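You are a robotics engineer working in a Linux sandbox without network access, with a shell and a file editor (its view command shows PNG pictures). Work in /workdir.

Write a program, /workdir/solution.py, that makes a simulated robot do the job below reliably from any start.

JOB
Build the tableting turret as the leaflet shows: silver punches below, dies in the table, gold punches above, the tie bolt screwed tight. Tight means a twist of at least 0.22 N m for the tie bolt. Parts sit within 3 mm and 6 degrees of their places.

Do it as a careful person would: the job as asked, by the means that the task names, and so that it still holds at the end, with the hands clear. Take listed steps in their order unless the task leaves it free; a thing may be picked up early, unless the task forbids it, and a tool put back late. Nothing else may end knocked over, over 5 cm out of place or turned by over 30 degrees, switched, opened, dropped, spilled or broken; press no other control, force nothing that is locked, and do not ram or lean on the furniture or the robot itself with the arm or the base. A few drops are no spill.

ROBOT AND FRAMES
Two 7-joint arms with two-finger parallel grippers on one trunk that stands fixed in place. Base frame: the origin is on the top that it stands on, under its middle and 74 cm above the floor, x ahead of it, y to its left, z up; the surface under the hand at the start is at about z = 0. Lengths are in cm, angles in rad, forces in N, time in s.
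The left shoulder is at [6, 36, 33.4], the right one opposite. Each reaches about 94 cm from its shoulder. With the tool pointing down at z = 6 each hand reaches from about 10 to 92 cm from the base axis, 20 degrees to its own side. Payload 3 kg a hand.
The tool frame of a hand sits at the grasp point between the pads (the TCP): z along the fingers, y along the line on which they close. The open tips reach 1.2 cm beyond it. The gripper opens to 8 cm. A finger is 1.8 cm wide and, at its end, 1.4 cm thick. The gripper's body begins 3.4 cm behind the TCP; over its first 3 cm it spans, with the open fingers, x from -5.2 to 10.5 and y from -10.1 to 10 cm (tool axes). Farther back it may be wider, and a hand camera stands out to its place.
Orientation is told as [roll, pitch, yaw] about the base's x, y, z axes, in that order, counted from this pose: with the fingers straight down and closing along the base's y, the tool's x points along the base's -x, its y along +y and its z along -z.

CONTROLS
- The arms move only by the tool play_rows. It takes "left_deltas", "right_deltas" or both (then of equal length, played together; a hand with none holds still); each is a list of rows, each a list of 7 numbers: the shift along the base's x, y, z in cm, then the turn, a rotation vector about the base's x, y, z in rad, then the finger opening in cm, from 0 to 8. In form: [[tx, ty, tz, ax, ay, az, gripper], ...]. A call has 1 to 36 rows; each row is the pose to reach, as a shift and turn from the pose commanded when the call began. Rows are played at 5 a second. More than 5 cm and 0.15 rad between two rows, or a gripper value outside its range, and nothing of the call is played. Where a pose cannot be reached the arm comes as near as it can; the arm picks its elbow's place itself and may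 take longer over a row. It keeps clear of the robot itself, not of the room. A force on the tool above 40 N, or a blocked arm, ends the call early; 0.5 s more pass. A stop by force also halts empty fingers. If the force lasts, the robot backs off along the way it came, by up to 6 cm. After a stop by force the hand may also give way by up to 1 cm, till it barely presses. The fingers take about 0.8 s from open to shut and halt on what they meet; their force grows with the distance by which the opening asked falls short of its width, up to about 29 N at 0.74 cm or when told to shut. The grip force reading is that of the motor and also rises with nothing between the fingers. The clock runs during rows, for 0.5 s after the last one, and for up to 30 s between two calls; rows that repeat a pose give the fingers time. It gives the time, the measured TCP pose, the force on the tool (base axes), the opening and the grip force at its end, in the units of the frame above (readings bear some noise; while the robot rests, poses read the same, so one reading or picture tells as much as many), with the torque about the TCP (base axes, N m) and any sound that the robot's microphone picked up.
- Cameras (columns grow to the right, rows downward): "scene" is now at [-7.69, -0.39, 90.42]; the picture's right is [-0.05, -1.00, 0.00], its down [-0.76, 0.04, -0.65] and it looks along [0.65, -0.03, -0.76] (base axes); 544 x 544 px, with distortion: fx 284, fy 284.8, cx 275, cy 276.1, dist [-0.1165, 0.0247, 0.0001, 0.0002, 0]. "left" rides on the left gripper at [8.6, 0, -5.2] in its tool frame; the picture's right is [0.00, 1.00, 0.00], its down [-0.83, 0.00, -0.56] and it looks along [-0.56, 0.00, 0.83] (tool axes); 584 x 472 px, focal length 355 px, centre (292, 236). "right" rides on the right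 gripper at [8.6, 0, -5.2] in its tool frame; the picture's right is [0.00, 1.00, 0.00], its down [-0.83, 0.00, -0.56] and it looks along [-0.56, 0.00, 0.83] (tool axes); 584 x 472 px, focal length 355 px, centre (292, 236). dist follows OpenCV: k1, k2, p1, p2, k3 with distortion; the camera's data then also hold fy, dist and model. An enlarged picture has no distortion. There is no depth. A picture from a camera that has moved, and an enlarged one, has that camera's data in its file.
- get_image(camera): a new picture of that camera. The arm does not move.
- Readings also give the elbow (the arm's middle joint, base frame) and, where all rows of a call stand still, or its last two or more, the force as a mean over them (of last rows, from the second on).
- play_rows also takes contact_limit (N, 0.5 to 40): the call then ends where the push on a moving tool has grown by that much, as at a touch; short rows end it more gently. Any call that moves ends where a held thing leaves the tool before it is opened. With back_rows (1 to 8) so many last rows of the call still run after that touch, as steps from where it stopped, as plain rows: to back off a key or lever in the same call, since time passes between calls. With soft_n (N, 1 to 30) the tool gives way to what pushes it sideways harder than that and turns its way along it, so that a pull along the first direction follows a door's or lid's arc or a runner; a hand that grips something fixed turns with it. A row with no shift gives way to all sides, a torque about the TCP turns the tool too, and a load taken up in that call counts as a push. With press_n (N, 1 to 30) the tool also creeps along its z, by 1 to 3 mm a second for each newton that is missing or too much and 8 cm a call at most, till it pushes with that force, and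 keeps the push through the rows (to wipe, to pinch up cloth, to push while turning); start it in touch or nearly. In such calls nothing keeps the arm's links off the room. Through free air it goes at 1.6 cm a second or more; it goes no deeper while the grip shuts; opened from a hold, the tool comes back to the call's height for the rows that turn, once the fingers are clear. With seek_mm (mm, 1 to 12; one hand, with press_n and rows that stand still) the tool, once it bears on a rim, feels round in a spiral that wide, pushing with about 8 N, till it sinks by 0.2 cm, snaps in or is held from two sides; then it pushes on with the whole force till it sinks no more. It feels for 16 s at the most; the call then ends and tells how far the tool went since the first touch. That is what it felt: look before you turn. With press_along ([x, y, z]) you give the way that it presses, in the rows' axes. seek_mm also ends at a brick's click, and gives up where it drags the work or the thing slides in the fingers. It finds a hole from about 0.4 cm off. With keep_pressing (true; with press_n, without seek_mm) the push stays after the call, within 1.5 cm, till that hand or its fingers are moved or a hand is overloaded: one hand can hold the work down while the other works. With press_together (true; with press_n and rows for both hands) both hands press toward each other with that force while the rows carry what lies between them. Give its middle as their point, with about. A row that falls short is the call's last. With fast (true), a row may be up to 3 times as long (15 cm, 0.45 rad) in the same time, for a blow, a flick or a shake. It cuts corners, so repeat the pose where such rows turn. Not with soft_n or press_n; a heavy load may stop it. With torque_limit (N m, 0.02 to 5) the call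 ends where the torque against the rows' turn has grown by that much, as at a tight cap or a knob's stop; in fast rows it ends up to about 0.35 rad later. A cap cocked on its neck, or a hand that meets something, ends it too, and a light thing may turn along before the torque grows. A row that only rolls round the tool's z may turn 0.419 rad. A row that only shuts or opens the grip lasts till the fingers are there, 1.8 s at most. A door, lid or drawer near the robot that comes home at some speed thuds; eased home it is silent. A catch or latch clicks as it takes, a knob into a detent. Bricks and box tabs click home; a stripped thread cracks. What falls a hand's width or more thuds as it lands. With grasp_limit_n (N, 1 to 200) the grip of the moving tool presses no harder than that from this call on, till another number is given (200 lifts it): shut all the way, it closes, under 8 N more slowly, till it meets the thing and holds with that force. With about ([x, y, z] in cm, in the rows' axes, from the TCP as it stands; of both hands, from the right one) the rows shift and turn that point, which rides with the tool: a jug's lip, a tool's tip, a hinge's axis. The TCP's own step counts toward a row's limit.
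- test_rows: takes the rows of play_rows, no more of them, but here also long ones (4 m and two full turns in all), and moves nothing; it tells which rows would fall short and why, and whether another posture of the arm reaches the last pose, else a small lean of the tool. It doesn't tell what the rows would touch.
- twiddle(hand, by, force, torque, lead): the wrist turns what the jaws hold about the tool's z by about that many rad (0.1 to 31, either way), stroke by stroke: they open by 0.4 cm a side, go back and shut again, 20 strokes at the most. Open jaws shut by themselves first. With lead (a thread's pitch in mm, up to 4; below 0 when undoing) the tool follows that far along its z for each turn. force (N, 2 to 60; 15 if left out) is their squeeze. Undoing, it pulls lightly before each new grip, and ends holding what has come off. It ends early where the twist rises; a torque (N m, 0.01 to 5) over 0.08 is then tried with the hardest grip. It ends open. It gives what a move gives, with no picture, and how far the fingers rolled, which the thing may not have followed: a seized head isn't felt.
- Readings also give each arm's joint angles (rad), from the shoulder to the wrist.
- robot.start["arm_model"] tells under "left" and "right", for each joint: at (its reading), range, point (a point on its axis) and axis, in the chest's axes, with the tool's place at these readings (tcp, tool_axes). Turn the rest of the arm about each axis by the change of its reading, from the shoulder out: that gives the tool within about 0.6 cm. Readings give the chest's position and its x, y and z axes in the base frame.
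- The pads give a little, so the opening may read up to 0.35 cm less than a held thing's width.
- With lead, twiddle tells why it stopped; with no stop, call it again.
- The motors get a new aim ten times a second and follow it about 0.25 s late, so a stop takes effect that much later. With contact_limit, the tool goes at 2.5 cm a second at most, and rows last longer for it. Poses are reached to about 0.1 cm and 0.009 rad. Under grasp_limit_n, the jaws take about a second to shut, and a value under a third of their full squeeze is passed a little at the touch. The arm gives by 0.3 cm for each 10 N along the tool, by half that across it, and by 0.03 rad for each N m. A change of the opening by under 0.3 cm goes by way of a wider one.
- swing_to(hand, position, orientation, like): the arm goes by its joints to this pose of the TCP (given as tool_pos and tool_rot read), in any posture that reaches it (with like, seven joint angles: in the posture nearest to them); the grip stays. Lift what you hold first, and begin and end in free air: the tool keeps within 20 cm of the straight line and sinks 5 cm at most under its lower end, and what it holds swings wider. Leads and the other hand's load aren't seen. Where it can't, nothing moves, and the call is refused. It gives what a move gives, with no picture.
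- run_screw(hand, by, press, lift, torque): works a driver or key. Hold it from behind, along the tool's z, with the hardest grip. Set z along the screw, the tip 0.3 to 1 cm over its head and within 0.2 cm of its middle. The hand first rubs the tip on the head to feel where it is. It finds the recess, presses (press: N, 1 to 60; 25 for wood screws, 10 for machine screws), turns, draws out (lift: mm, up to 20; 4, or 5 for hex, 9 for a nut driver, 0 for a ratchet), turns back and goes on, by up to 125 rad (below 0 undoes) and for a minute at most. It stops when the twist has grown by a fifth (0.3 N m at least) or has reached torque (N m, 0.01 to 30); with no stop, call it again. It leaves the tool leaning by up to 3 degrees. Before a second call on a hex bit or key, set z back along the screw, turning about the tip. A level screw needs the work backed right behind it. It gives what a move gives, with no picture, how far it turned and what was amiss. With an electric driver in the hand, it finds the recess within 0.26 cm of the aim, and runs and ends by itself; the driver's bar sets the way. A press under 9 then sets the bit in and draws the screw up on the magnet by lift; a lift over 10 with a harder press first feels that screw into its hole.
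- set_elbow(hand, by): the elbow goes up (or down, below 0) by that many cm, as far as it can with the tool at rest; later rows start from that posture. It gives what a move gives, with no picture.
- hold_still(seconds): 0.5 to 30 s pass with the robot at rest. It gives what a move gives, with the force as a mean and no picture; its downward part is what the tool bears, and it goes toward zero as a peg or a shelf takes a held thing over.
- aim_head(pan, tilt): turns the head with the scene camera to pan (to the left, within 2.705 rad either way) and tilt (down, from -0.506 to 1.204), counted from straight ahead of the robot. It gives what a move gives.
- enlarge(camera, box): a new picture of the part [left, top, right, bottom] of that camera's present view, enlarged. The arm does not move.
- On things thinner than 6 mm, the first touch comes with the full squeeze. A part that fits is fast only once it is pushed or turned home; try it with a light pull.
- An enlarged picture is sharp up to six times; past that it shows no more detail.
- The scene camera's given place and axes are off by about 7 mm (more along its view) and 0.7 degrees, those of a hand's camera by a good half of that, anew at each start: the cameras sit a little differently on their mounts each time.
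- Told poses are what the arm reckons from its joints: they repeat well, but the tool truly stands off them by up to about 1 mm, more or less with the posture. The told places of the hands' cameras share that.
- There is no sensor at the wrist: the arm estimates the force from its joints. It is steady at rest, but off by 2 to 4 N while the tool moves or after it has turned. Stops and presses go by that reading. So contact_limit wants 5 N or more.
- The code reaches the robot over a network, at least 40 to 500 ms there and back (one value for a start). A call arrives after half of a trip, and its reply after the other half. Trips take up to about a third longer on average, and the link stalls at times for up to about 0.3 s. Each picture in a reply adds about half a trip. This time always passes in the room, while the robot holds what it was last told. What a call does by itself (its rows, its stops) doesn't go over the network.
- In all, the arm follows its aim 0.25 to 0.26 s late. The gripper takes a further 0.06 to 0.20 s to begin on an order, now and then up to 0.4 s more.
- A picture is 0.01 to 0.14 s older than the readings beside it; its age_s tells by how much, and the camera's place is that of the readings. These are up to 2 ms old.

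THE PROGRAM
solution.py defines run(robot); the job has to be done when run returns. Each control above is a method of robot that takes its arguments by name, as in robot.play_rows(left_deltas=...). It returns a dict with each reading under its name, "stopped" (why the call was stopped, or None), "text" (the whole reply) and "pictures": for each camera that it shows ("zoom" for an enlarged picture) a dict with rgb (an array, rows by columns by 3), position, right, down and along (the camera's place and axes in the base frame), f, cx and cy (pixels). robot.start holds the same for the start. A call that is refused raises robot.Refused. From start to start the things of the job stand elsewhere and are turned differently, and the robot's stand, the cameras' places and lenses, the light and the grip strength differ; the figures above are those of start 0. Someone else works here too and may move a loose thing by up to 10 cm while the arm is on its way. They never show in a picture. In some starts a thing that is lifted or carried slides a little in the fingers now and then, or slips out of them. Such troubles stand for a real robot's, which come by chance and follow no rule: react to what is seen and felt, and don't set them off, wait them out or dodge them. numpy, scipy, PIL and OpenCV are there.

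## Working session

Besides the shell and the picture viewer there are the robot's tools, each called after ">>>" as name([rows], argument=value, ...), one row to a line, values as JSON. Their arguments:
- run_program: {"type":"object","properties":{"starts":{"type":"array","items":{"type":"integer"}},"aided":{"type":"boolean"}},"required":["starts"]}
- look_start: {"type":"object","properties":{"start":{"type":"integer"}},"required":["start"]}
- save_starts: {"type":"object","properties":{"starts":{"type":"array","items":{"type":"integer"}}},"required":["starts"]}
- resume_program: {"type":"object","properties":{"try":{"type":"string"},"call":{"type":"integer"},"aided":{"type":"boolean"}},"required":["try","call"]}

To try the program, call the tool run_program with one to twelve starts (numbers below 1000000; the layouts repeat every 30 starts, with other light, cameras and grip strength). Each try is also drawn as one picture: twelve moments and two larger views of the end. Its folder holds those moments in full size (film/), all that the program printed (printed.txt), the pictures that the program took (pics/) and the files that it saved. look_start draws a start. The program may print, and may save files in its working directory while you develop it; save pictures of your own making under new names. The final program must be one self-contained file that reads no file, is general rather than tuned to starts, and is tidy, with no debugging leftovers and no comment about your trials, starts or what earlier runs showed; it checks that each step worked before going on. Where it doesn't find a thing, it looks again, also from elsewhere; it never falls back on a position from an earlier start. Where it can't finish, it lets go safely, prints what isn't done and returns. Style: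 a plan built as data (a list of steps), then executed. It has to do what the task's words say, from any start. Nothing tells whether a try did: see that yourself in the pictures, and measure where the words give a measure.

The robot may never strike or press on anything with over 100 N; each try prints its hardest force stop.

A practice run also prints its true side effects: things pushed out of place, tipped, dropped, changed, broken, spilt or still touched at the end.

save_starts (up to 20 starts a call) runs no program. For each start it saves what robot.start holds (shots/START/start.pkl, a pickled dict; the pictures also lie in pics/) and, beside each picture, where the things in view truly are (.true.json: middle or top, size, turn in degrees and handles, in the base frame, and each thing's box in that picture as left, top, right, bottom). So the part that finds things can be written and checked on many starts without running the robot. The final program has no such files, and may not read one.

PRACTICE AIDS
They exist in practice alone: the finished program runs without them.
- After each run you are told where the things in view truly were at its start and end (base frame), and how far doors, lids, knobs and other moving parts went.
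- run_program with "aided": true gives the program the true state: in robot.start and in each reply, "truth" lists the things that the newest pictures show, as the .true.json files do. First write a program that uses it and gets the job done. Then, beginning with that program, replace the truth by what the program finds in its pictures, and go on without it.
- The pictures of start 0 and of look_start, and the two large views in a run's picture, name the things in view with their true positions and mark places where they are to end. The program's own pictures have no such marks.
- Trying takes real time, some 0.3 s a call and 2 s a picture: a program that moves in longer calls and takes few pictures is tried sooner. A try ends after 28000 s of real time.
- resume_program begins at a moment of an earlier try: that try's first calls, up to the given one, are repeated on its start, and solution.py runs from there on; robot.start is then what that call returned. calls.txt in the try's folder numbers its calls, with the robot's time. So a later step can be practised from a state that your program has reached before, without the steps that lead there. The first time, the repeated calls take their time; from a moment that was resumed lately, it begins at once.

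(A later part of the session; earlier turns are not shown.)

```bash
cd /workdir; ls; wc -l src/*.py; cat src/h_job.py
```

```text
log.pkl
my
pics
runs
shots
solution.py
src
start0
    98 src/a_head.py
   227 src/b_things.py
   110 src/c_kin.py
   386 src/d_vision.py
   264 src/e_motion.py
   140 src/f_grasp.py
   411 src/g_scene.py
   495 src/h_job.py
  2131 total
# ---------------------------------------------------------------- the work

BOLT_PITCH_MM, BOLT_TRAVEL, BOLT_TORQUE = 1.25, 0.52, 0.38
SEEK_ON_RIM_MM, SEEK_INSIDE_MM = 4, 2
HUB_HEIGHT = GUIDE.height - GUIDE.face          # a bolt that sinks so far and no more stands beside the hub
DRAG_LIFT = 0.5
NUDGES, SHOVES = (4.0, 6.5), (5.0, 9.0, 13.0, 17.0)     # how far a part is pushed sideways, and a rod lengthwise
AWKWARD, RELAY_COST = 5.0, 1.0                  # a grasp that costs more is weighed against taking the part twice
ROOM_TO_WORK = 17.0         # nothing is put down this near to the turret's axis
UPRIGHT_REACH, TILTED_REACH = 76.0, 82.5        # from a shoulder, for work on top of the turret


class Job:
    """The skills with which the turret is built."""

    def __init__(self, robot):
        self.scene = Scene(robot)
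        self.arms, self.things = self.scene.arms, self.scene.things
        self.surveyed = self.tight = False
        self.site = None            # where the turret is built
        self.failures = 0           # how often the present step has gone wrong
        self.random = np.random.default_rng(0)

    @property
    def base(self):
        return self.scene.base

    def loose(self, kind):
        return [thing for thing in self.scene.all(kind) if thing.host is not self.base]

    def due(self, kind):
        """The parts of a kind that may be fitted next: any loose one, unless one is astray on the turret."""
        strays = [thing for thing in self.loose(kind) if norm((thing.pose - self.base.pose)[:2, 3]) < BASE.radius]
        return strays or self.loose(kind)

    def above(self, kind):
        """The parts in the turret that come after this kind."""
        return self.scene.seated(*list(SEATS)[list(SEATS).index(kind) + 1:])

    def seats(self, kind):
        """The open seats for a kind of part, the farthest first."""
        side = np.sign(sum(thing.middle[1] for thing in self.loose(kind)))
        return sorted(self.scene.open_seats(kind), key=lambda place: place.pose[:2, 3] @ [-1, 0.5 * side])

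    # -- choosing

    def takings(self, thing, things=None):
        """Each arm's ratings for taking a part, shuffled a little once a step has failed again."""
        others = [other for other in things or self.things if other is not thing]
        ratings = {arm: rate_taking(arm, thing, others) for arm in self.arms}
        for costs, _ in ratings.values():
            chance = self.random.random(costs.shape) + self.random.random((len(costs), 1))
            costs += 0.6 * max(self.failures - 1, 0) * chance
        return ratings

    def leavings(self, place, *parts):
        return {arm: rate_leaving(arm, HOLDS[parts[0].kind], place, arm.obstacles(*parts)) for arm in self.arms}

    def awkwardness(self, thing, spots, for_both=False):
        """How hard a part would be to take from each of these spots on the bench, for one hand or for both."""
        room = np.min([other.distance(spots + z * Z) for other in self.things if other is not thing for z in (0.3, 8)],
                      axis=0) - thing.kind.radius
        reach = np.array([norm((spots - arm.kinematics.shoulder)[:, :2], axis=1) for arm in self.arms])
        strain = (np.abs(reach - 58) - 16).clip(0)
        costs = (strain.max(0) if for_both else 0.5 * strain.min(0)) - room.clip(0, 10)
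        return np.where(room < 1, np.inf, costs + (ROOM_TO_WORK - norm(spots - self.site, axis=1)).clip(0))

    def resting_places(self, thing):
        """Free places where a part can be put down and taken up anew or by the other hand, the handiest first."""
        spots = spots_in(self.scene.zone + [[6, 10], [-6, -10]], 2)
        spots = spots[norm(spots - self.site, axis=1) > ROOM_TO_WORK]
        way = 0.05 * norm(spots - thing.middle, axis=1)
        spots = spots[cheapest(spots, way + self.awkwardness(thing, spots), 8, 10)
                      + cheapest(spots, way + self.awkwardness(thing, spots, True), 5, 6)]
        rests = [] if thing.kind in (BOLT, UPPER) else [pose()]
        rests += [turn(angle * Z) @ lying(thing.kind) for angle in around(4) if thing.kind not in PLATES]
        places = [Place(pose(spot) @ rest) for spot in spots for rest in rests
                  if clearance(Thing(thing.kind, pose(spot) @ rest), self.scene.solid(thing)) > 1]
        holes = self.scene.open_slots(thing.kind)
        return holes + places if thing.kind is UPPER else places + holes

    def relay(self, thing, takings, leavings=None):
        """A grasp and a new resting place for a part, such that it can go on from there to be left so; or None."""
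        for place in self.resting_places(thing) if possible(takings) else []:
            if deviation(thing, place.pose) < 2:
                continue
            grasp = carrying_grasp(thing.kind, takings, self.leavings(place, thing), False)
            if grasp and leavings:
                others = [other for other in self.things if other is not thing]
                retakings = self.takings(Thing(thing.kind, place.pose, place), others)
                onward = carrying_grasp(thing.kind, retakings, leavings, thing.kind in PLATES)
                grasp = onward and replace(grasp, cost=grasp.cost + RELAY_COST + onward.cost)
            if grasp:
                return grasp, place
        return None

    def choose(self, kind):
        """The part to be moved next, its grasp, and the seat or resting place that it goes to; or None."""
        parts = {thing: self.takings(thing) for thing in self.due(kind)}
        parts = {thing: takings for thing, takings in parts.items() if possible(takings)}
        for seat in self.seats(kind) if parts else []:
            leavings = self.leavings(seat, *parts)
            grasps = {thing: carrying_grasp(kind, takings, leavings, kind in PLATES)
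                      for thing, takings in parts.items() if possible(leavings)}
            for thing in sorted(grasps, key=lambda part: (bool(part.host), grasps[part].cost if grasps[part] else 99)):
                ways = [(grasps[thing], seat)] if grasps[thing] else []
                if not ways or grasps[thing].cost > AWKWARD:
                    ways += filter(None, [self.relay(thing, parts[thing], leavings)])
                if ways:
                    return thing, *min(ways, key=lambda way: way[0].cost)
        return None

    def foresee(self, move):
        """With the base moved so: the parts that no hand could take in their turn, and the seats that want a relay."""
        things = [thing for thing in self.things if thing is not self.base] + [Thing(BASE, pose(move) @ self.base.pose)]
        stranded, remote = [], []
        for kind in SEATS:
            takings = {part: self.takings(part, things) for part in self.loose(kind) if not part.host}
            takers = [arm for arm in self.arms if any(possible({arm: rating[arm]}) for rating in takings.values())]
            stranded += [part for part in takings if not possible(takings[part])]
            things = [thing for thing in things if thing not in self.loose(kind)]
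            for seat in self.seats(kind):
                seat = Place(pose(move) @ seat.pose, None, seat.depth)
                if takers and not possible({arm: rate_leaving(arm, HOLDS[kind], seat, things) for arm in takers}):
                    remote.append(seat)
                things.append(Thing(kind, seat.pose))
        return stranded, remote

    def in_the_way(self, thing, move):
        """The things that a part would run into if it slid so."""
        stops = [replace(thing, pose=pose(share * move + 0.1 * Z) @ thing.pose) for share in np.linspace(0, 1, 9)]
        rooms = {other: [clearance(stop, [other]) for stop in stops] for other in self.scene.solid(thing)}
        return [other for other, room in rooms.items() if min(room) < min(room[0] - 0.05, 0.5)]

    # -- handling

    def take(self, thing, grasp, lift):
        arm, hold = grasp.arm, grasp.hold
        DEBUG("take", thing.kind.name, r2(thing.middle, 1), arm.name, "cost", r2(grasp.cost), "w", hold.width, "tilt", round(180 - np.degrees(lean(hold.tool))))
        arm.opening = max(arm.opening, hold.opening)
        arm.travel(grasp.posture)
        self.scene.confirm(thing, arm.picture(), 0.45)
        goal = thing.pose @ hold.tool
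        arm.opening = hold.opening
        if not (arm.line(goal @ pose(-4 * Z), 4) and arm.line(goal, contact_limit=10)):
            if norm((goal - arm.tool)[:3, 3]) > 0.4:
                arm.shunned.append(arm.q)
                raise Trouble(f"the {arm.name} hand did not get to the {thing.kind.name}", thing)
        arm.fingers(0)
        DEBUG("   shut", arm.width, "err", r2((arm.tool - goal)[:3, 3]), "F", r2(arm.force, 1))
        if abs(arm.width - hold.width) > 0.4:
            raise Trouble(f"the fingers did not close on the {thing.kind.name}", thing)
        tool = inv(thing.pose) @ arm.tool
        centred = tool @ pose((inv(tool) @ hold.tool)[:3, 3] * Y)
        arm.held, arm.hold, arm.grip = thing, hold, pose(centred[:3, 3], hold.tool[:3, :3])
        thing.place = None
        if not arm.line(pose(lift * Z) @ arm.aim, 6):
            raise Trouble(f"the {thing.kind.name} did not come up")

    def hover(self, arm, place):
        """Carries the held part to above a place, and returns the spin with which it is to be left there."""
        thing = arm.held
        costs, postures = (rated[0] for rated in rate_leaving(arm, [arm.hold], place, arm.obstacles()))
        costs += 1.5 * arm.effort(postures[:, 2])
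        if thing.kind in PLATES and place.host:
            costs[np.arange(len(SPINS)) % (len(SPINS) // 4) > 0] = np.inf
        if np.isinf(costs.min()):
            raise Trouble(f"there is no room to put the {thing.kind.name} down")
        DEBUG("   put", r2(place.pose[:3, 3], 1), "cost", r2(costs.min()))
        arm.travel(postures[costs.argmin(), 2])
        return SPINS[costs.argmin()]

    def put(self, arm, place):
        thing = arm.held
        host = self.scene.all(SEATS[thing.kind].guide)[0] if place.host is self.base else place.host
        for _ in range(2):
            spin, picture = self.hover(arm, place), arm.picture()
            if host:
                self.scene.confirm_host(host, [picture])
            if self.scene.confirm_grip(arm, picture, host):
                break
        self.lower(arm, place.pose @ spin @ arm.grip, place.depth, min(arm.hold.short, place.depth))
        self.release(arm)
        thing.pose, picture = place.pose @ spin, arm.picture()
        if host:
            thing.place = place
            self.scene.confirm_host(thing if thing.kind in PLATES else host, [picture])
            self.scene.confirm_rest(thing, [picture])
        else:
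            self.scene.confirm(thing, picture, 0.9)

    def lower(self, arm, goal, depth, short):
        """Lowers the held part until it bears or is so much short of its goal, feeling for the hole if need be."""
        def above(height):
            return pose(height * Z) @ goal

        arm.line(above(depth + 1.6), 5)
        end, seeks = short or -0.4, []
        while True:
            for height, speed in ((max(depth - 0.7, end), 1.0), (end, 2.0)):
                if arm.aim[2, 3] > goal[2, 3] + height + 0.05 and not arm.line(above(height), speed, contact_limit=8):
                    break
            height = arm.tool[2, 3] - goal[2, 3]
            DEBUG("   lowered; left", r2(height - short), "err", r2((arm.tool - goal)[:2, 3]), "F", r2(arm.force, 1))
            seeks.append(SEEK_ON_RIM_MM if height > max(depth - 0.8, 1.0) else SEEK_INSIDE_MM)
            if height < short + 0.3 or not depth or (seeks.count(SEEK_INSIDE_MM) > 1 and height < 0.62 * depth):
                return
            if len(seeks) > 2 or (arm.held.kind is BOLT and abs(depth - height - HUB_HEIGHT) < 1):
                raise Trouble(f"the {arm.held.kind.name} did not go in")
            arm.stay(3, press_n=10, seek_mm=seeks[-1], press_along=[0, 0, -1])
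            arm.aim, drift = arm.tool, (arm.tool - goal)[:3, 3] * [1, 1, 0]
            if norm(drift) > 0.8:
                raise Trouble(f"the {arm.held.kind.name} slid past its hole")
            goal = pose(drift) @ goal

    def release(self, arm):
        arm.held = None
        arm.fingers(arm.hold.opening)
        arm.line(arm.aim @ pose(-STAND_OFF * Z))

    def move(self, thing, grasp, place):
        self.take(thing, grasp, lift_of(thing, self.scene.solid(thing)))
        self.put(grasp.arm, place)

    def put_aside(self, thing):
        """Carries a part to a handier place, and tells whether a hand could do that."""
        relay = self.relay(thing, self.takings(thing))
        if relay:
            self.move(thing, *relay)
        return bool(relay)

    def set_down(self, arm):
        """Puts the held part at a resting place; failing that, lowers it until it bears and lets go."""
        thing = arm.held
        if thing is not self.base and self.failures < 3:
            arm.line(pose(lift_of(thing, arm.obstacles()) * Z) @ arm.aim, contact_limit=15)
            for place in self.resting_places(thing)[self.failures:]:
                if possible({arm: rate_leaving(arm, [arm.hold], place, arm.obstacles())}):
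                    return self.put(arm, place)
        self.scene.lost.append(thing)
        arm.line(pose(-thing.pose[2, 3] * Z) @ arm.tool, contact_limit=8)
        self.release(arm)

    def drag(self, thing, move):
        """Slides a part straight along the bench, and tells whether a hand could do that."""
        choices, ratings = HOLDS[thing.kind], {}
        for arm in self.arms:
            stops = [pose(share * move) @ thing.pose for share in np.linspace(0, 1, 5)]
            costs, postures = map(np.array, zip(*[
                rate_holds(arm, choices, [stop] * len(choices), stop, arm.obstacles(thing)) for stop in stops]))
            costs[:, np.abs(np.diff(postures[..., 1, :], axis=0)).max((0, 3)) > 0.7] = np.inf
            ratings[arm] = costs.max(0) + [[hold.cost] for hold in choices], postures[0]
        grasp = cheapest_grasp(choices, ratings)
        if grasp:
            arm = grasp.arm
            self.take(thing, grasp, DRAG_LIFT)
            DEBUG('   drag', r2(move[:2], 1))
            arm.line(pose(move) @ arm.aim, 2.5, contact_limit=20)
            arm.line(pose(-DRAG_LIFT * Z) @ arm.aim, 1)
            self.release(arm)
            thing.pose = pose(thing.pose[:3, 3] * [1, 1, 0]) @ turn(heading(thing.pose) * Z)
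            self.scene.confirm(thing, arm.picture(), 0.9)
        return bool(grasp)

    def pushes(self, thing):
        """Ways to push a die or a lying rod into the open, the best first: first point, direction and length."""
        axis, ways = unit(thing.pose[:3, 2] * [1, 1, 0]), SPINS[:, :3, 0]
        pushes = [(thing.middle, way, length, 1) for way in ways for length in NUDGES]
        if thing.kind in RODS:
            ends = apply(thing.pose, [1.5 * Z, (thing.kind.height - 1) * Z])
            pushes = [(end, way, length, 1) for end, way in zip(ends, (axis, -axis)) for length in SHOVES]
            pushes += [(end, way, length, 0.5) for end in ends for way in ways[np.abs(ways @ axis) < 0.55]
                       for length in NUDGES]
        moves = np.array([share * length * way for _, way, length, share in pushes] + [0 * X])
        costs = self.awkwardness(thing, thing.middle * [1, 1, 0] + moves) + 0.1 * norm(moves, axis=1)
        for index in np.argsort(costs)[:np.sum(costs < costs[-1])]:
            spot, way, length, share = pushes[index]
            for gap in () if self.in_the_way(thing, share * moves[index]) else (1.6, 1.1):
                DEBUG("   push", r2(spot), r2(way), length, share)
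                yield (spot + (thing.distance(spot[None] - 2 * way)[0] - 2 - gap) * way) * [1, 1, 0], way, length

    def nudge(self, thing):
        """Pushes a part that cannot be taken with the shut fingers, and tells whether a hand could do that."""
        balls, others = hand_balls(0), self.arms[0].obstacles(thing)
        tools = np.array([pose((0.15 - hand_room(view, balls, [])) * Z) @ view for view in VIEWS])
        tools = tools[tools[:, 2, 3] < 1.8]
        for start, way, length in self.pushes(thing):
            stops = [(0, HOVER + 1), *((on, 0) for on in np.linspace(0, length, int(2 + length / 3))),
                     (length - 0.3, HOVER + 1)]
            paths = np.stack([pose(start + on * way + up * Z) @ turn(np.arctan2(way[1], way[0]) * Z) @ tools
                              for on, up in stops], axis=1)
            paths = paths[hand_room(paths[:, 1], balls, others + [thing]) > 0.1]
            paths = paths[hand_room(paths, balls, others).min(1) > 0]
            rated = [(arm, *arm.rate(paths, others)) for arm in self.arms]
            arm, rating, postures = min(rated, key=lambda option: option[1].min(initial=np.inf))
            if np.isfinite(rating).any():
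                DEBUG('   drag nudge', r2(start), r2(way), length, r2(rating.min()))
                arm.fingers(0)
                arm.travel(postures[rating.argmin(), 0])
                arm.line(paths[rating.argmin(), 1], 2, contact_limit=10)
                arm.line(paths[rating.argmin(), -2], 2, contact_limit=10)
                arm.line(pose((HOVER + 1) * Z - 0.3 * way) @ arm.aim, 4)
                thing.pose = pose(0.7 * length * way) @ thing.pose
                self.scene.find(thing)
                return True
        return False

    # -- the steps

    def free_hands(self):
        for arm in self.arms:
            if arm.held:
                self.set_down(arm)
            if not arm.opening:
                arm.fingers(max(arm.width + PLAY, 3))
            if hand_room(arm.tool, arm.balls(), self.scene.solid()) < 1:
                arm.line(arm.aim @ pose(-5 * Z))

    def find_parts(self):
        if not self.surveyed:
            self.scene.survey()
            self.surveyed = True
        self.scene.find()

    def bring_base_within_reach(self):
        """Slides the base as little as lets a hand stand upright over it and leaves the loose parts within reach."""
        if self.scene.seated(*SEATS) or (self.site is not None and norm(self.base.pose[:3, 3] - self.site) < 1.5):
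            return
        moves = spots_in([[-20, -20], [4, 20]], 0.5)
        sites, loose = self.base.pose[:3, 3] + moves, self.scene.all(TABLE, GUIDE, DIE, BOLT)
        near, far = np.sort([norm((sites - arm.kinematics.shoulder)[:, :2], axis=1) for arm in self.arms], axis=0)
        costs = 3 + norm(moves, axis=1) + 2 * (near - UPRIGHT_REACH + 2).clip(0)
        for other in self.scene.solid(self.base):
            costs[other.distance(sites + 0.8 * Z) < BASE.radius + 0.8] += 6 if other in loose else np.inf
        costs = np.where(moves.any(1), costs, 0) + np.where(near > UPRIGHT_REACH, np.inf, (far - TILTED_REACH).clip(0))
        options = []
        for index in cheapest(moves, costs, 3, 16):
            if not options or costs[index] < min(options)[0]:
                stranded, remote = self.foresee(moves[index])
                DEBUG("site", r2(moves[index]), r2(costs[index]), [t.kind.name for t in stranded], len(remote))
                options.append((costs[index] + 8 * len(stranded) + 8 * len(remote), index))
        for _, index in sorted(options):
            self.site, blocking = sites[index], self.in_the_way(self.base, moves[index])
            if not moves[index].any() or (all(other in loose and self.put_aside(other) for other in blocking)
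                                          and self.drag(self.base, moves[index])):
                return
        raise Trouble("the turret base cannot be brought within reach")

    def lay_out(self):
        """Moves aside the parts that the growing turret would put out of reach."""
        for thing in self.foresee(0 * X)[0]:
            self.put_aside(thing)

    def install(self, kind, count):
        """Seats parts of a kind until so many of them are in the turret."""
        for _ in range(6):
            if len(self.scene.seated(kind)) >= count or not self.advance(kind):
                break
        if len(self.scene.seated(kind)) < count:
            doubtful = [part for part in self.due(kind) if not part.host]
            raise Trouble(f"no {kind.name} can be taken to its seat", *doubtful)

    def advance(self, kind):
        """Moves a part of this kind to its seat or to a handier place, and tells whether a hand could do that."""
        if not all(part.kind in PLATES and self.put_aside(part) for part in self.above(kind)[::-1]):
            return False
        choice = self.choose(kind) or self.turn_round(kind) and self.choose(kind)
        if choice:
            self.move(*choice)
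        return bool(choice) or any(self.free(part) for part in self.due(kind) if not part.host)

    def free(self, part):
        """Gives a hemmed-in part more room by moving a loose neighbour or the part; tells whether that was done."""
        rooms = {other: clearance(part, [other]) for kind in SEATS for other in self.loose(kind)
                 if other is not part and not other.host}
        neighbours = [other for other in sorted(rooms, key=rooms.get) if rooms[other] < 4]
        return any(map(self.put_aside, neighbours + [part])) or (part.kind is DIE or not part.upright) and self.nudge(part)

    def turn_round(self, kind):
        """Counts the other face of each lying die as its top, and tells whether there is such a die."""
        dies = [part for part in self.loose(kind) if kind is DIE and not part.upright]
        for die in dies:
            die.pose = die.pose @ pose(DIE.height * Z) @ turn(np.pi * X)
        return bool(dies)

    def inspect(self, *kinds):
        """Checks from two sides that the parts of these kinds sit right, unless later ones cover them already."""
        if not self.above(kinds[-1]):
            pictures = self.scene.close_ups(np.mean([part.middle for part in self.scene.seated(kinds[-1])], axis=0))
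            for part in self.scene.all(*kinds):
                if part.kind in PLATES:
                    self.scene.confirm_host(part, pictures)
            for part in self.scene.seated(*kinds):
                self.scene.confirm_rest(part, pictures)

    def tighten(self):
        if self.tight:
            return
        bolt, = self.scene.all(BOLT)
        hold, options = holds(11.9, 3.5, (0,))[0], []
        for arm in self.arms:
            costs, postures = (rated[0] for rated in rate_leaving(arm, [hold], Place(bolt.pose), arm.obstacles(bolt)))
            costs += 0.3 * np.abs(postures[:, 1, 6] - (arm.kinematics.low[6] + arm.kinematics.high[6]) / 2)
            options.append((costs.clip(0, 9).mean(), costs.min(), arm, costs.argmin(), postures))
        _, cost, arm, spin, postures = min(options, key=lambda option: option[0])
        if np.isinf(cost):
            raise Trouble("no hand can stand upright over the tie bolt")
        arm.travel(postures[spin, 0])
        self.scene.confirm_host(self.scene.all(GUIDE)[0], [arm.picture()])
        goal = bolt.pose @ SPINS[spin] @ hold.tool
        arm.opening = hold.opening
        if not (arm.line(goal @ pose(-2.5 * Z), 5) and arm.line(goal, contact_limit=10)):
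            raise Trouble("the hand did not get to the tie bolt's knob", bolt)
        for _ in range(4):
            reply = arm.call("twiddle", hand=arm.name, by=31, force=15, torque=BOLT_TORQUE, lead=BOLT_PITCH_MM)
            if reply["stopped"]:
                break
        arm.aim, arm.opening = arm.tool, max(float(arm.width), hold.opening)
        arm.line(pose(STAND_OFF * Z) @ arm.aim)
        if "torque" not in str(reply["stopped"]):
            raise Trouble("the tie bolt did not come tight")
        bolt.pose = pose(-BOLT_TRAVEL * Z) @ bolt.place.pose
        self.tight = self.scene.rests(bolt, [arm.picture()]) or self.scene.rests(bolt, self.scene.close_ups(goal[:3, 3]))
        if not self.tight:
            raise Trouble("the tie bolt is not screwed down")

    def stand_clear(self):
        for arm in self.arms:
            arm.park()


# ---------------------------------------------------------------- the plan

@dataclass(frozen=True)
class Step:
    what: str
    skill: callable
    arguments: tuple = ()


def fitting(kind):
    count = SEATS[kind].count
    return [Step(f"fit {kind.name} {k} of {count}" if count > 1 else f"fit the {kind.name}", Job.install, (kind, k))
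            for k in range(1, count + 1)]


FREE_HANDS = Step("free the hands", Job.free_hands)
PLAN = [
    FREE_HANDS,
    Step("find the parts", Job.find_parts),
    Step("bring the turret base within reach", Job.bring_base_within_reach),
    Step("lay out the parts within reach", Job.lay_out),
    *fitting(LOWER),
    Step("check the lower punches", Job.inspect, (BASE, LOWER)),
    *fitting(TABLE),
    Step("check the die table over the punches", Job.inspect, (LOWER, TABLE)),
    *fitting(DIE),
    Step("check the dies", Job.inspect, (TABLE, DIE)),
    *fitting(GUIDE),
    *fitting(BOLT),
    Step("screw the tie bolt tight", Job.tighten),
    *fitting(UPPER),
    Step("check the upper punches", Job.inspect, (GUIDE, UPPER)),
]
WIND_DOWN = [FREE_HANDS, Step("take the hands clear", Job.stand_clear)]
TRIES = 6


def carry_out(job, plan):
    """Does the steps in their order and returns those that are not done.

    A step that is done already does nothing, so after trouble the plan is gone through from its beginning.
    """
    failures, done, step = Counter(), set(), plan[0]
    while failures[step] < TRIES:
        try:
            for step in plan:
                job.failures = failures[step]
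                DEBUG_STEP(job, step, done)
                step.skill(job, *step.arguments)
                done.add(step)
            return []
        except Exception as trouble:
            DEBUG("UNEXPECTED" * (not isinstance(trouble, Trouble)), "" if isinstance(trouble, Trouble) else traceback.format_exc())
            print(f"{step.what}: {trouble}")
            job.scene.lost += getattr(trouble, "lost", ())
            failures[step] += 1
            DEBUG("TROUBLE", trouble, keep(job, step))
    return [other for other in plan if other is step or other not in done]


def run(robot):
    job = Job(robot)
    undone = carry_out(job, PLAN) + carry_out(job, WIND_DOWN)
    print("Not done: " + "; ".join(step.what for step in undone) if undone else "The turret is built.")
```

```bash
cd /workdir; cat src/a_head.py src/b_things.py src/f_grasp.py
```

```text
"""Builds the tableting turret: lower punches, die table, dies, guide, tie bolt, upper punches.

Lengths are in cm and angles in rad. A pose is a 4 x 4 matrix in the base frame. A part's own
frame stands at the middle of its underside, with z up as it sits in the finished turret.
"""
from collections import Counter
from contextlib import suppress
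from copy import copy
from dataclasses import dataclass, replace

import cv2
import numpy as np
from scipy import fft, ndimage
from scipy.sparse import csgraph
from scipy.spatial.transform import Rotation

X, Y, Z = np.eye(3)
QUARTER = np.pi / 2
BENCH = np.array([[-5.0, -56.0], [104.0, 56.0]])        # the part of the bench that the hands can reach


class Trouble(Exception):
    """A step did not work out; it may be tried again once the things that it lost track of are found."""

    def __init__(self, what, *lost):
        super().__init__(what)
        self.lost = lost


# ---------------------------------------------------------------- poses

def unit(v):
    return v / np.maximum(np.linalg.norm(v, axis=-1, keepdims=True), 1e-12)


def pose(position=(0, 0, 0), axes=np.eye(3)):
    T = np.eye(4)
    T[:3, :3], T[:3, 3] = axes, position
    return T


def turn(rotvec):
    return pose(axes=Rotation.from_rotvec(rotvec).as_matrix())


def shifts(way, first, last, step):
    return np.array([pose(length * way) for length in np.arange(first, last + 1e-6, step)])


def rotvec(T):
    return Rotation.from_matrix(T[:3, :3]).as_rotvec()


def apply(T, points):
    """Points (n x 3) carried by one pose or by a stack of poses."""
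    return np.asarray(points, float) @ np.swapaxes(T[..., :3, :3], -1, -2) + T[..., None, :3, 3]


def heading(T):
    return np.arctan2(T[1, 0], T[0, 0])


def roll_pitch_yaw(T):
    level = turn(-heading(T) * Z) @ T
    return [float(a) for a in (np.arctan2(-level[1, 2], level[1, 1]), np.arctan2(-level[2, 0], level[0, 0]), heading(T))]


def lean(T):
    return np.arccos(np.clip(T[2, 2], -1, 1))


def wrap(angle, period=2 * np.pi):
    return (angle + period / 2) % period - period / 2


def around(count):
    return np.arange(count) * 2 * np.pi / count


def cheapest(spots, costs, spacing, count):
    """The indices of the cheapest spots that lie at least so far apart."""
    chosen, costs = [], costs.copy()
    while len(chosen) < count and np.isfinite(costs.min()):
        chosen.append(costs.argmin())
        costs[norm(spots - spots[chosen[-1]], axis=1) < spacing] = np.inf
    return chosen


def spots_in(area, step):
    xs, ys = (np.arange(low, high + 1e-6, step) for low, high in np.transpose(area))
    return np.array([(x, y, 0) for x in xs for y in ys])


inv = np.linalg.inv
norm = np.linalg.norm
DOWN = pose(axes=np.diag([-1.0, 1.0, -1.0]))


# ---------------------------------------------------------------- the things of the job

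PITCH_RADIUS = 3.8          # the four stations stand on this circle
RACK_PITCH = 5.5
PUNCH_LENGTH = 13.34
SLOT_FLOOR, TRAY_FLOOR = 0.8, 0.4
STATIONS = [PITCH_RADIUS * np.array([np.cos(a), np.sin(a), 0]) for a in around(4)]


@dataclass(eq=False)
class Kind:
    """The shape of a thing, and the edges by which it is found."""
    name: str
    face: float                 # height of the face that shows best from above
    period: float = 0.0         # turn about z after which it looks the same; 0 if it is round
    stack: tuple = ()           # round sections: radius, bottom, top
    boxes: tuple = ()           # square sections: pose, half sizes
    rings: tuple = ()           # round edges: x, y, z, radius
    corners: tuple = ()         # a closed run of straight edges
    sides: tuple = ()           # round sections whose outline shows
    pockets: tuple = ()         # round edges through which one can look a little way down
    tipped: object = None       # the kind whose edges it shows when it does not stand upright
    hue: str = "grey"
    grid: float = 0.14          # cell size for searching

    def __post_init__(self):
        points, ways = [np.empty((0, 3))], [np.empty((0, 3))]
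        for x, y, z, radius in self.rings:
            a = around(int(20 + 10 * radius))
            points.append(np.c_[x + radius * np.cos(a), y + radius * np.sin(a), z + 0 * a])
            ways.append(np.c_[-np.sin(a), np.cos(a), 0 * a])
        for a, b in zip(self.corners, np.roll(self.corners, -1, axis=0)):
            points.append(np.linspace(a, b, int(norm(b - a) * 2.5))[1:-1])
            ways.append(unit(b - a) + 0 * points[-1])
        self.points, self.ways = np.vstack(points), np.vstack(ways)
        self.height = self.stack[-1][2] if self.stack else self.face
        self.radius = max([0] + [r for r, _, _ in self.stack] + [norm(T[:3, 3]) + norm(half) for T, half in self.boxes])
        self.size = np.hypot(self.radius, self.height / 2)
        self.balls = np.array([ball for section in self.stack for ball in fill(*section)]).reshape(-1, 4)


def fill(radius, bottom, top):
    """Balls (x, y, z, radius) that stand for a round section."""
    r = min(radius, (top - bottom) / 2)
    return [((radius - r) * np.cos(a), (radius - r) * np.sin(a), z, r)
            for z in np.linspace(bottom + r, top - r, int(np.ceil((top - bottom - 2 * r) / 1.3 + 0.99)))
            for a in around(1 if r == radius else int(4 + 2 * radius))]


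def stations(z, radius):
    return tuple((x, y, z, radius) for x, y, _ in STATIONS)


def block(name, length, width, height, floor=None, **more):
    """A square block; given the height of a floor, a tray with a rim."""
    half = np.array([length, width, height]) / 2
    corners = [(x * half[0], y * half[1], height) for x, y in ((1, 1), (-1, 1), (-1, -1), (1, -1))]
    boxes = [(pose(), np.r_[half[:2], floor or height])]
    for way in (X, -X, Y, -Y) if floor else ():
        boxes.append((pose((half - 0.2) * way + half * Z), np.where(way, 0.2, half)))
    return Kind(name, height, boxes=tuple(boxes), corners=corners, grid=0.3, **more)


BASE = Kind("turret base", 3.6, QUARTER, grid=0.2,
            stack=((7.5, 0, 1.2), (5.8, 1.2, 3.6), (1.5, 3.6, 12.44), (1.2, 12.44, 13.14)),
            rings=((0, 0, 1.2, 7.37), (0, 0, 3.6, 5.75), (0, 0, 12.44, 1.5), (0, 0, 13.14, 0.54))
            + stations(3.6, 1.42))
TABLE = Kind("die table", 3.0, QUARTER, grid=0.2,
             stack=((5.8, 0, 3.0), (1.5, 3.0, 7.0), (1.2, 7.0, 7.7)),
             rings=((0, 0, 3.0, 5.75), (0, 0, 7.0, 1.46), (0, 0, 7.65, 0.49)) + stations(3.0, 1.6),
             pockets=stations(3.0, 1.5))
GUIDE = Kind("punch guide", 2.2, QUARTER, hue="blue", grid=0.2,
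             stack=((5.4, 0, 2.2), (1.5, 2.2, 4.4)),
             rings=((0, 0, 2.2, 5.36), (0, 0, 4.4, 1.46), (0, 0, 4.35, 0.48)) + stations(2.15, 1.05))
LOWER = Kind("lower punch", PUNCH_LENGTH,
             stack=((1.25, 0, 0.7), (0.95, 0.7, 10.4), (0.55, 10.4, PUNCH_LENGTH)),
             rings=((0, 0, PUNCH_LENGTH - 0.05, 0.5), (0, 0, 0.3, 1.25)),
             sides=((0.96, 1.2, 9.8), (0.55, 11.0, 13.2)))
UPPER = Kind("upper punch", PUNCH_LENGTH, hue="gold",
             stack=((0.55, 0, 2.6), (0.95, 2.6, 12.6), (1.25, 12.6, PUNCH_LENGTH)),
             rings=((0, 0, PUNCH_LENGTH - 0.08, 1.2), (0, 0, 0.03, 0.53)),
             sides=((0.96, 3.4, 12.1), (0.55, 0.2, 2.0)))
TIPPED_DIE = Kind("tipped die", 2.22, rings=tuple((0, 0, z, radius) for z in (0, 2.22) for radius in (1.46, 0.57)),
                  sides=3 * ((1.51, 0.2, 2.0),))
DIE = Kind("ring die", 2.22, tipped=TIPPED_DIE, grid=0.12,
           stack=((1.51, 0, 2.22),), rings=((0, 0, 2.22, 1.46), (0, 0, 2.22, 0.57)), sides=((1.51, 0.2, 2.0),))
DIE_BORE = Kind("bore of a die", 2.22, rings=((0, 0, 2.22, 0.57),))
DIE_FACE = Kind("even face of a die", 2.22, rings=((0, 0, 2.22, 0.95), (0, 0, 2.22, 1.1)))
BOLT = Kind("tie bolt", 13.7, grid=0.18,
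            stack=((0.4, 0, 11.25), (1.08, 11.25, 11.9), (1.8, 11.9, 13.7)),
            rings=((0, 0, 13.65, 1.72), (0, 0, 11.95, 1.72), (0, 0, 11.25, 1.05), (0, 0, 11.2, 0.4), (0, 0, 0, 0.3)),
            sides=((0.37, 0.2, 11.2), (1.75, 12.0, 13.6)))
PLATES, RODS = (BASE, TABLE, GUIDE), (LOWER, UPPER, BOLT)
LOWER_SLOTS = (np.arange(4) - 1.5) * RACK_PITCH
UPPER_SLOTS, BOLT_SLOT = (np.arange(4) - 2) * RACK_PITCH, 2 * RACK_PITCH
LOWER_RACK = block("lower punch block", 22.4, 6.5, 3.0, period=np.pi,
                   rings=tuple((x, 0, 3.0, 1.42) for x in LOWER_SLOTS))
UPPER_RACK = block("upper punch block", 27.8, 6.5, 5.35, period=2 * np.pi, hue="grey or gold",
                   rings=tuple((x, 0, 5.35, 1.08) for x in UPPER_SLOTS) + ((BOLT_SLOT, 0, 5.35, 0.52),))
TRAY = block("tray", 14.0, 13.0, 1.0, TRAY_FLOOR, period=np.pi, hue="blue")
LEAFLET = Kind("leaflet", 0.0, 2 * np.pi, grid=0.5,
               corners=((-21, 0, 0), (21, 0, 0), (21, 15, 26.4), (-21, 15, 26.4)),
               boxes=((pose((0, 9.24, 12.21)) @ turn(1.054 * X), np.array([21, 15.2, 2])),))
BEHIND_LEAFLET = Kind("what the leaflet hides", 0.0, boxes=((pose((0, 20, 12)), np.array([17, 5, 12])),
                                                            (pose((0, 32, 13)), np.array([27, 8, 13]))))
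UNSEEN = Kind("what has not been seen yet", 0.0, boxes=((pose((62, 0, -20)), np.array([46, 56, 20])),))
POLE = Kind("head pole", 0.0, stack=((5.2, 0, 5),),
            boxes=((pose((-4, 0, 7)), np.array([9.5, 3.8, 3])),
                   (pose((-5, 0, 50)) @ turn(-0.056 * Y), np.array([3.4, 3.4, 48]))))
PEDESTAL = Kind("arm pedestal", 0.0, stack=((10.2, 0, 14), (9, 14, 39)),
                boxes=((pose((-5, 0, 0)), np.array([9, 11, 3])), (pose((-6, 0, 5)), np.array([8, 10, 5]))))


@dataclass(frozen=True)
class Seat:
    """Where a kind of part goes in the turret."""
    height: float               # of its underside
    guide: Kind                 # the plate whose hole or spigot it meets first
    depth: float                # how far it goes on from there
    count: int = 1


SEATS = {LOWER: Seat(1.2, BASE, 2.4, 4), TABLE: Seat(12.44, BASE, 2.2), DIE: Seat(13.22, TABLE, 2.22, 4),
         GUIDE: Seat(19.44, TABLE, 0.7), BOLT: Seat(13.0, GUIDE, 10.85), UPPER: Seat(14.54, GUIDE, 7.1, 4)}
SLOTS = {LOWER: (LOWER_RACK, LOWER_SLOTS), UPPER: (UPPER_RACK, UPPER_SLOTS), BOLT: (UPPER_RACK, [BOLT_SLOT])}
STOCK = {LOWER_RACK: LOWER, UPPER_RACK: UPPER}


@dataclass(eq=False)
class Place:
    """Where a part may rest: in a hole of a host, or on the bench."""
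    offset: np.ndarray
    host: object = None         # the turret base or a rack
    depth: float = 0.0          # how far the part goes in

    @property
    def pose(self):
        return self.host.pose @ self.offset if self.host else self.offset


@dataclass(eq=False)
class Thing:
    kind: Kind
    pose: np.ndarray
    place: Place = None         # the hole that it sits in
    support: float = 0.0        # how well the last pictures bore it out, up to 1
    losses: int = 0             # how often it had to be found again

    @property
    def host(self):
        return self.place and self.place.host

    @property
    def middle(self):
        return apply(self.pose, [self.kind.height / 2 * Z])[0]

    @property
    def upright(self):
        return lean(self.pose) < 0.35

    def edges(self, eye):
        """Points on the edges and outline that may show from the eye, and the edges' directions."""
        kind = self.kind if self.upright else self.kind.tipped or self.kind
        points, ways = [kind.points], [kind.ways]
        to_eye = apply(inv(self.pose), [eye])[0] * [1, 1, 0]
        for radius, bottom, top in kind.sides:
            share = radius / max(norm(to_eye), 1e-6)
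            if share < 0.5:
                heights = np.linspace(bottom, top, int(4 + 4 * (top - bottom)))[:, None] * Z
                for side in np.array([-1, 1]) * np.sqrt(1 - share ** 2):
                    points.append(heights + radius * (share * unit(to_eye) + side * np.cross(Z, unit(to_eye))))
                    ways.append(Z + 0 * heights)
        return apply(self.pose, np.vstack(points)), np.vstack(ways) @ self.pose[:3, :3].T

    def hides(self, points, eye, grow):
        """Which points lie behind this thing, grown by so much, as seen from the eye."""
        back = inv(self.pose)
        hidden = np.zeros(len(points), bool)
        start = apply(back, points)
        way = apply(back, [eye]) - start + 1e-9
        for *centre, radius in self.kind.pockets if grow > 0 else ():
            mouth = start + way * (centre[2] + 2 * grow - start[:, 2:]).clip(0) / way[:, 2:]
            inside = np.maximum(norm(start - centre, axis=1), norm(mouth - centre, axis=1)) < radius
            start[inside] = mouth[inside]
        a, b = (way[:, :2] ** 2).sum(1), (start[:, :2] * way[:, :2]).sum(1)
        for radius, bottom, top in self.kind.stack:
            root = np.sqrt(np.maximum(0, b * b - a * ((start[:, :2] ** 2).sum(1) - (radius + grow) ** 2)))
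            ends = (np.array([[bottom - grow], [top + grow]]) - start[:, 2]) / way[:, 2]
            leaves = np.minimum((-b + root) / a, ends.max(0)).clip(None, 1)
            hidden |= np.maximum((-b - root) / a, ends.min(0)).clip(0) < leaves
        for place, half in self.kind.boxes:
            start = apply(inv(place) @ back, points)
            way = apply(inv(place) @ back, [eye]) - start + 1e-9
            ends = (np.array([-half - grow, half + grow])[:, None] - start) / way
            hidden |= ends.min(0).max(1).clip(0) < ends.max(0).min(1).clip(None, 1)
        return hidden

    def distance(self, points):
        """Signed distance of points from the thing's surface."""
        local = apply(inv(self.pose), points)
        away = np.hypot(local[..., 0], local[..., 1])
        outs = [np.stack([away - r, np.abs(local[..., 2] - (a + b) / 2) - (b - a) / 2], -1)
                for r, a, b in self.kind.stack]
        outs += [np.abs(apply(inv(place), local)) - half for place, half in self.kind.boxes]
        return np.min([norm(out.clip(0), axis=-1) + out.max(-1).clip(None, 0) for out in outs], axis=0)


def slots(rack, kind):
    return [Place(pose((x, 0, SLOT_FLOOR)), rack, rack.kind.face - SLOT_FLOOR) for x in SLOTS[kind][1]]


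def deviation(thing, other_pose):
    """How far the ends and the rim of a part are from where they would be in the other pose."""
    miss = inv(other_pose) @ thing.pose
    ends = np.array([0 * Z, thing.kind.height * Z])
    spin = abs(wrap(heading(miss), thing.kind.period)) if thing.kind.period else 0
    return max(*norm(apply(miss, ends) - ends, axis=1), PITCH_RADIUS * spin, 6 * lean(miss))


def lying(kind):
    """The pose in which a rod or a die rests on its side, its middle over the origin."""
    rims = np.array([(radius, z) for radius, bottom, top in kind.stack for z in (bottom, top)])
    slopes = np.linspace(-0.2, 0.2, 401)[:, None]
    heights = (rims[:, 0] * np.cos(slopes) - (rims[:, 1] - kind.height / 2) * np.sin(slopes)).max(1)
    return pose(heights.min() * Z) @ turn((QUARTER - slopes[heights.argmin(), 0]) * Y) @ pose(-kind.height / 2 * Z)


# ---------------------------------------------------------------- choosing a grasp

SPINS = np.array([turn(angle * Z) for angle in around(24)])
STAND_OFF = 7.0             # from this far back the hand's camera has the grasp point in its middle
HOVER = 3.0                 # a held part waits this far above its hole
PLAY = 1.4                  # the fingers open this much wider than what they close on


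@dataclass(eq=False)
class Hold:
    """A way to hold a part."""
    tool: np.ndarray            # the tool's pose in the part's frame
    width: float
    cost: float = 0.0
    short: float = 0.0          # held so, the part has to be let go this far above its seat
    wide: float = 0.0           # the widest section that the fingers pass on their way
    hanging: bool = False       # bears the part only while that hangs straight down

    @property
    def opening(self):
        return max(self.width, self.wide) + PLAY


def holds(floor, width, degrees, cost=0.0, **more):
    """Holds across a round section, the fingers above the height floor, at these tilts of the tool."""
    return [Hold(pose((floor + 1.2 * np.cos(t) + 0.9 * abs(np.sin(t))) * Z) @ turn(t * Y) @ DOWN,
                 width, cost + 1.3 * abs(t), **more) for t in np.radians(degrees)]


def side_holds(height, width, past, degrees, cost=0.0, **more):
    """Holds from the side at this height, the fingers reaching so far past the part's axis."""
    return [Hold(pose((1.2 * np.sin(t) + np.sign(t) * (0.9 * abs(np.cos(t)) - past), 0, height)) @ turn(t * Y) @ DOWN,
                 width, cost + 0.5 * abs(np.cos(t)), **more) for t in np.radians(degrees)]


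def shank_holds(heights, width, past):
    """Holds by which a rod that lies in a tight spot may still be got at."""
    return [hold for height in heights for hold in side_holds(height, width, past, ACROSS, 3 + 0.3 * abs(height - 7))]


def face_hold(radius):
    """A hold on the two faces of a die that lies on its side, this far from its axis."""
    return Hold(pose((radius, 0, DIE.height / 2), np.transpose([-Y, Z, -X])), DIE.height, 5.0)


TILTS = (0, 15, 30, 45, -15, -30)
ACROSS = (60, 75, 90, 105, 120, -60, -75, -90, -105, -120)
HOLDS = {
    BASE: holds(9.6, 3.0, TILTS),
    TABLE: holds(4.3, 3.0, TILTS + (55,)) + side_holds(6.5, 3.0, 0.7, (30, 37, 45, 55), 2.0),
    GUIDE: holds(2.4, 3.0, TILTS + (55,)) + side_holds(4.0, 3.0, 0.7, (30, 37, 45, 55), 2.0),
    DIE: holds(1.2, 3.0, TILTS, short=1.2) + holds(0.3, 3.0, TILTS + (52,))
    + side_holds(1.7, 3.0, 1.2, (45, 55), 1.0) + side_holds(2.0, 3.0, 0.7, (30, 37, 45, 55), 2.0)
    + side_holds(1.1, 3.0, 1.0, (75, 90, 105), 4.0) + [face_hold(radius) for radius in (0.2, 1.0)],
    LOWER: holds(11.1, 1.1, TILTS, hanging=True) + side_holds(8.6, 1.9, 0.7, (45, 60, 75, 90, -45, -60), 1.5)
    + shank_holds((3, 6, 9), 1.9, 0.55),
    UPPER: holds(10.1, 1.9, (0,), wide=2.5, hanging=True) + holds(11.8, 2.5, TILTS, 0.3, hanging=True)
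    + side_holds(10.3, 1.9, 0.7, (60, 75, 90, -60, -75), 1.5, wide=2.5, short=2.0)
    + shank_holds((4.5, 7.5, 10.5), 1.9, 0.55),
    BOLT: holds(11.7, 3.5, TILTS) + side_holds(12.8, 3.5, 1.35, (45, -45) + ACROSS)
    + side_holds(9.6, 0.8, 1.1, (75, 90, 105, 120, -75, -90, -105, -120), 1.0, short=3.0)
    + side_holds(13.3, 3.5, 0.8, (30, 45, 60, -45), 3.0) + shank_holds((1.5, 3, 4.5, 7), 0.8, 0.4),
}


def rate_holds(arm, choices, places, lifted, things):
    """What it costs to take or leave a part at a place, for each hold and each spin about the part's axis.

    The postures are those before the grasp, at it and with the part in the lifted pose.
    """
    tools = np.array([place @ SPINS @ hold.tool for hold, place in zip(choices, places)])
    tops = np.array([lifted @ SPINS @ hold.tool for hold in choices])
    paths = np.stack([tools @ pose(-back * Z) for back in (STAND_OFF, 4, 2, 0)] + [(tools + tops) / 2, tops], axis=2)
    near = [thing for thing in things if thing.distance(paths[:, 0, 4, :3, 3]).min() < 35]
    room = np.zeros(tools.shape[:2])
    for hold, path, row in zip(choices, paths, room):
        balls = hand_balls(hold.opening)
        row[:] = hand_room(path[:, 3], balls, [])
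        for stops in ([3], slice(None)):
            if (row > 0).any():
                row[row > 0] = hand_room(path[row > 0][:, stops], balls, near).min(1)
    costs, postures = np.full(room.shape, np.inf), np.zeros(room.shape + (3, 7))
    costs[room > 0], postures[room > 0] = arm.rate(paths[room > 0][:, (0, 3, 5)], things)
    return costs + tightness(room, 0.6), postures


def lift_of(thing, things):
    """How far a part has to rise to come well clear of what it sits in."""
    heights = np.arange(0, 12, 0.1)
    column = thing.pose[:3, 3] + heights[:, None] * Z
    inside = np.any([other.distance(column) < 0 for other in things if other.kind in (*PLATES, *STOCK)], axis=0)
    return max(HOVER, 1.5 + heights[inside].max(initial=0))


def rate_taking(arm, thing, things):
    choices = HOLDS[thing.kind]
    lifted = pose(lift_of(thing, things) * Z) @ thing.pose
    costs, postures = rate_holds(arm, choices, [thing.pose] * len(choices), lifted, things)
    return costs + [[np.inf if hold.hanging and not thing.upright else hold.cost] for hold in choices], postures


def possible(ratings):
    return any(np.isfinite(costs).any() for costs, _ in ratings.values())


def rate_leaving(arm, choices, place, things):
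    places = [pose(min(hold.short, place.depth) * Z) @ place.pose for hold in choices]
    return rate_holds(arm, choices, places, pose((place.depth + HOVER) * Z) @ place.pose, things)


@dataclass
class Grasp:
    cost: float
    arm: Arm
    hold: Hold
    posture: np.ndarray


def cheapest_grasp(choices, ratings):
    """The best of the holds and spins that were rated for each arm, or None if there is none."""
    grasps = []
    for arm, (costs, postures) in ratings.items():
        costs = costs + arm.effort(postures[:, :, 0])
        index, spin = np.unravel_index(costs.argmin(), costs.shape)
        hold = replace(choices[index], tool=SPINS[spin] @ choices[index].tool)
        grasps.append(Grasp(costs[index, spin], arm, hold, postures[index, spin, 0]))
    return min((grasp for grasp in grasps if np.isfinite(grasp.cost)), key=lambda grasp: grasp.cost, default=None)


def carrying_grasp(kind, takings, leavings, keyed):
    """The cheapest grasp with which one arm can take a part and leave it; a keyed part fits by quarter turns."""
    misfit = np.where(keyed * (np.subtract.outer(*[np.arange(len(SPINS))] * 2) % (len(SPINS) // 4)), np.inf, 0)
    ratings = {}
    for arm, (take, before) in takings.items():
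        leave, after = leavings[arm]
        carry = 0.12 * norm((before[:, :, None, 2] - after[:, None, :, 2]) * JOINT_WEIGHTS, axis=-1)
        ratings[arm] = take + (carry + misfit + leave[:, None]).min(2), before
    return cheapest_grasp(HOLDS[kind], ratings)
```

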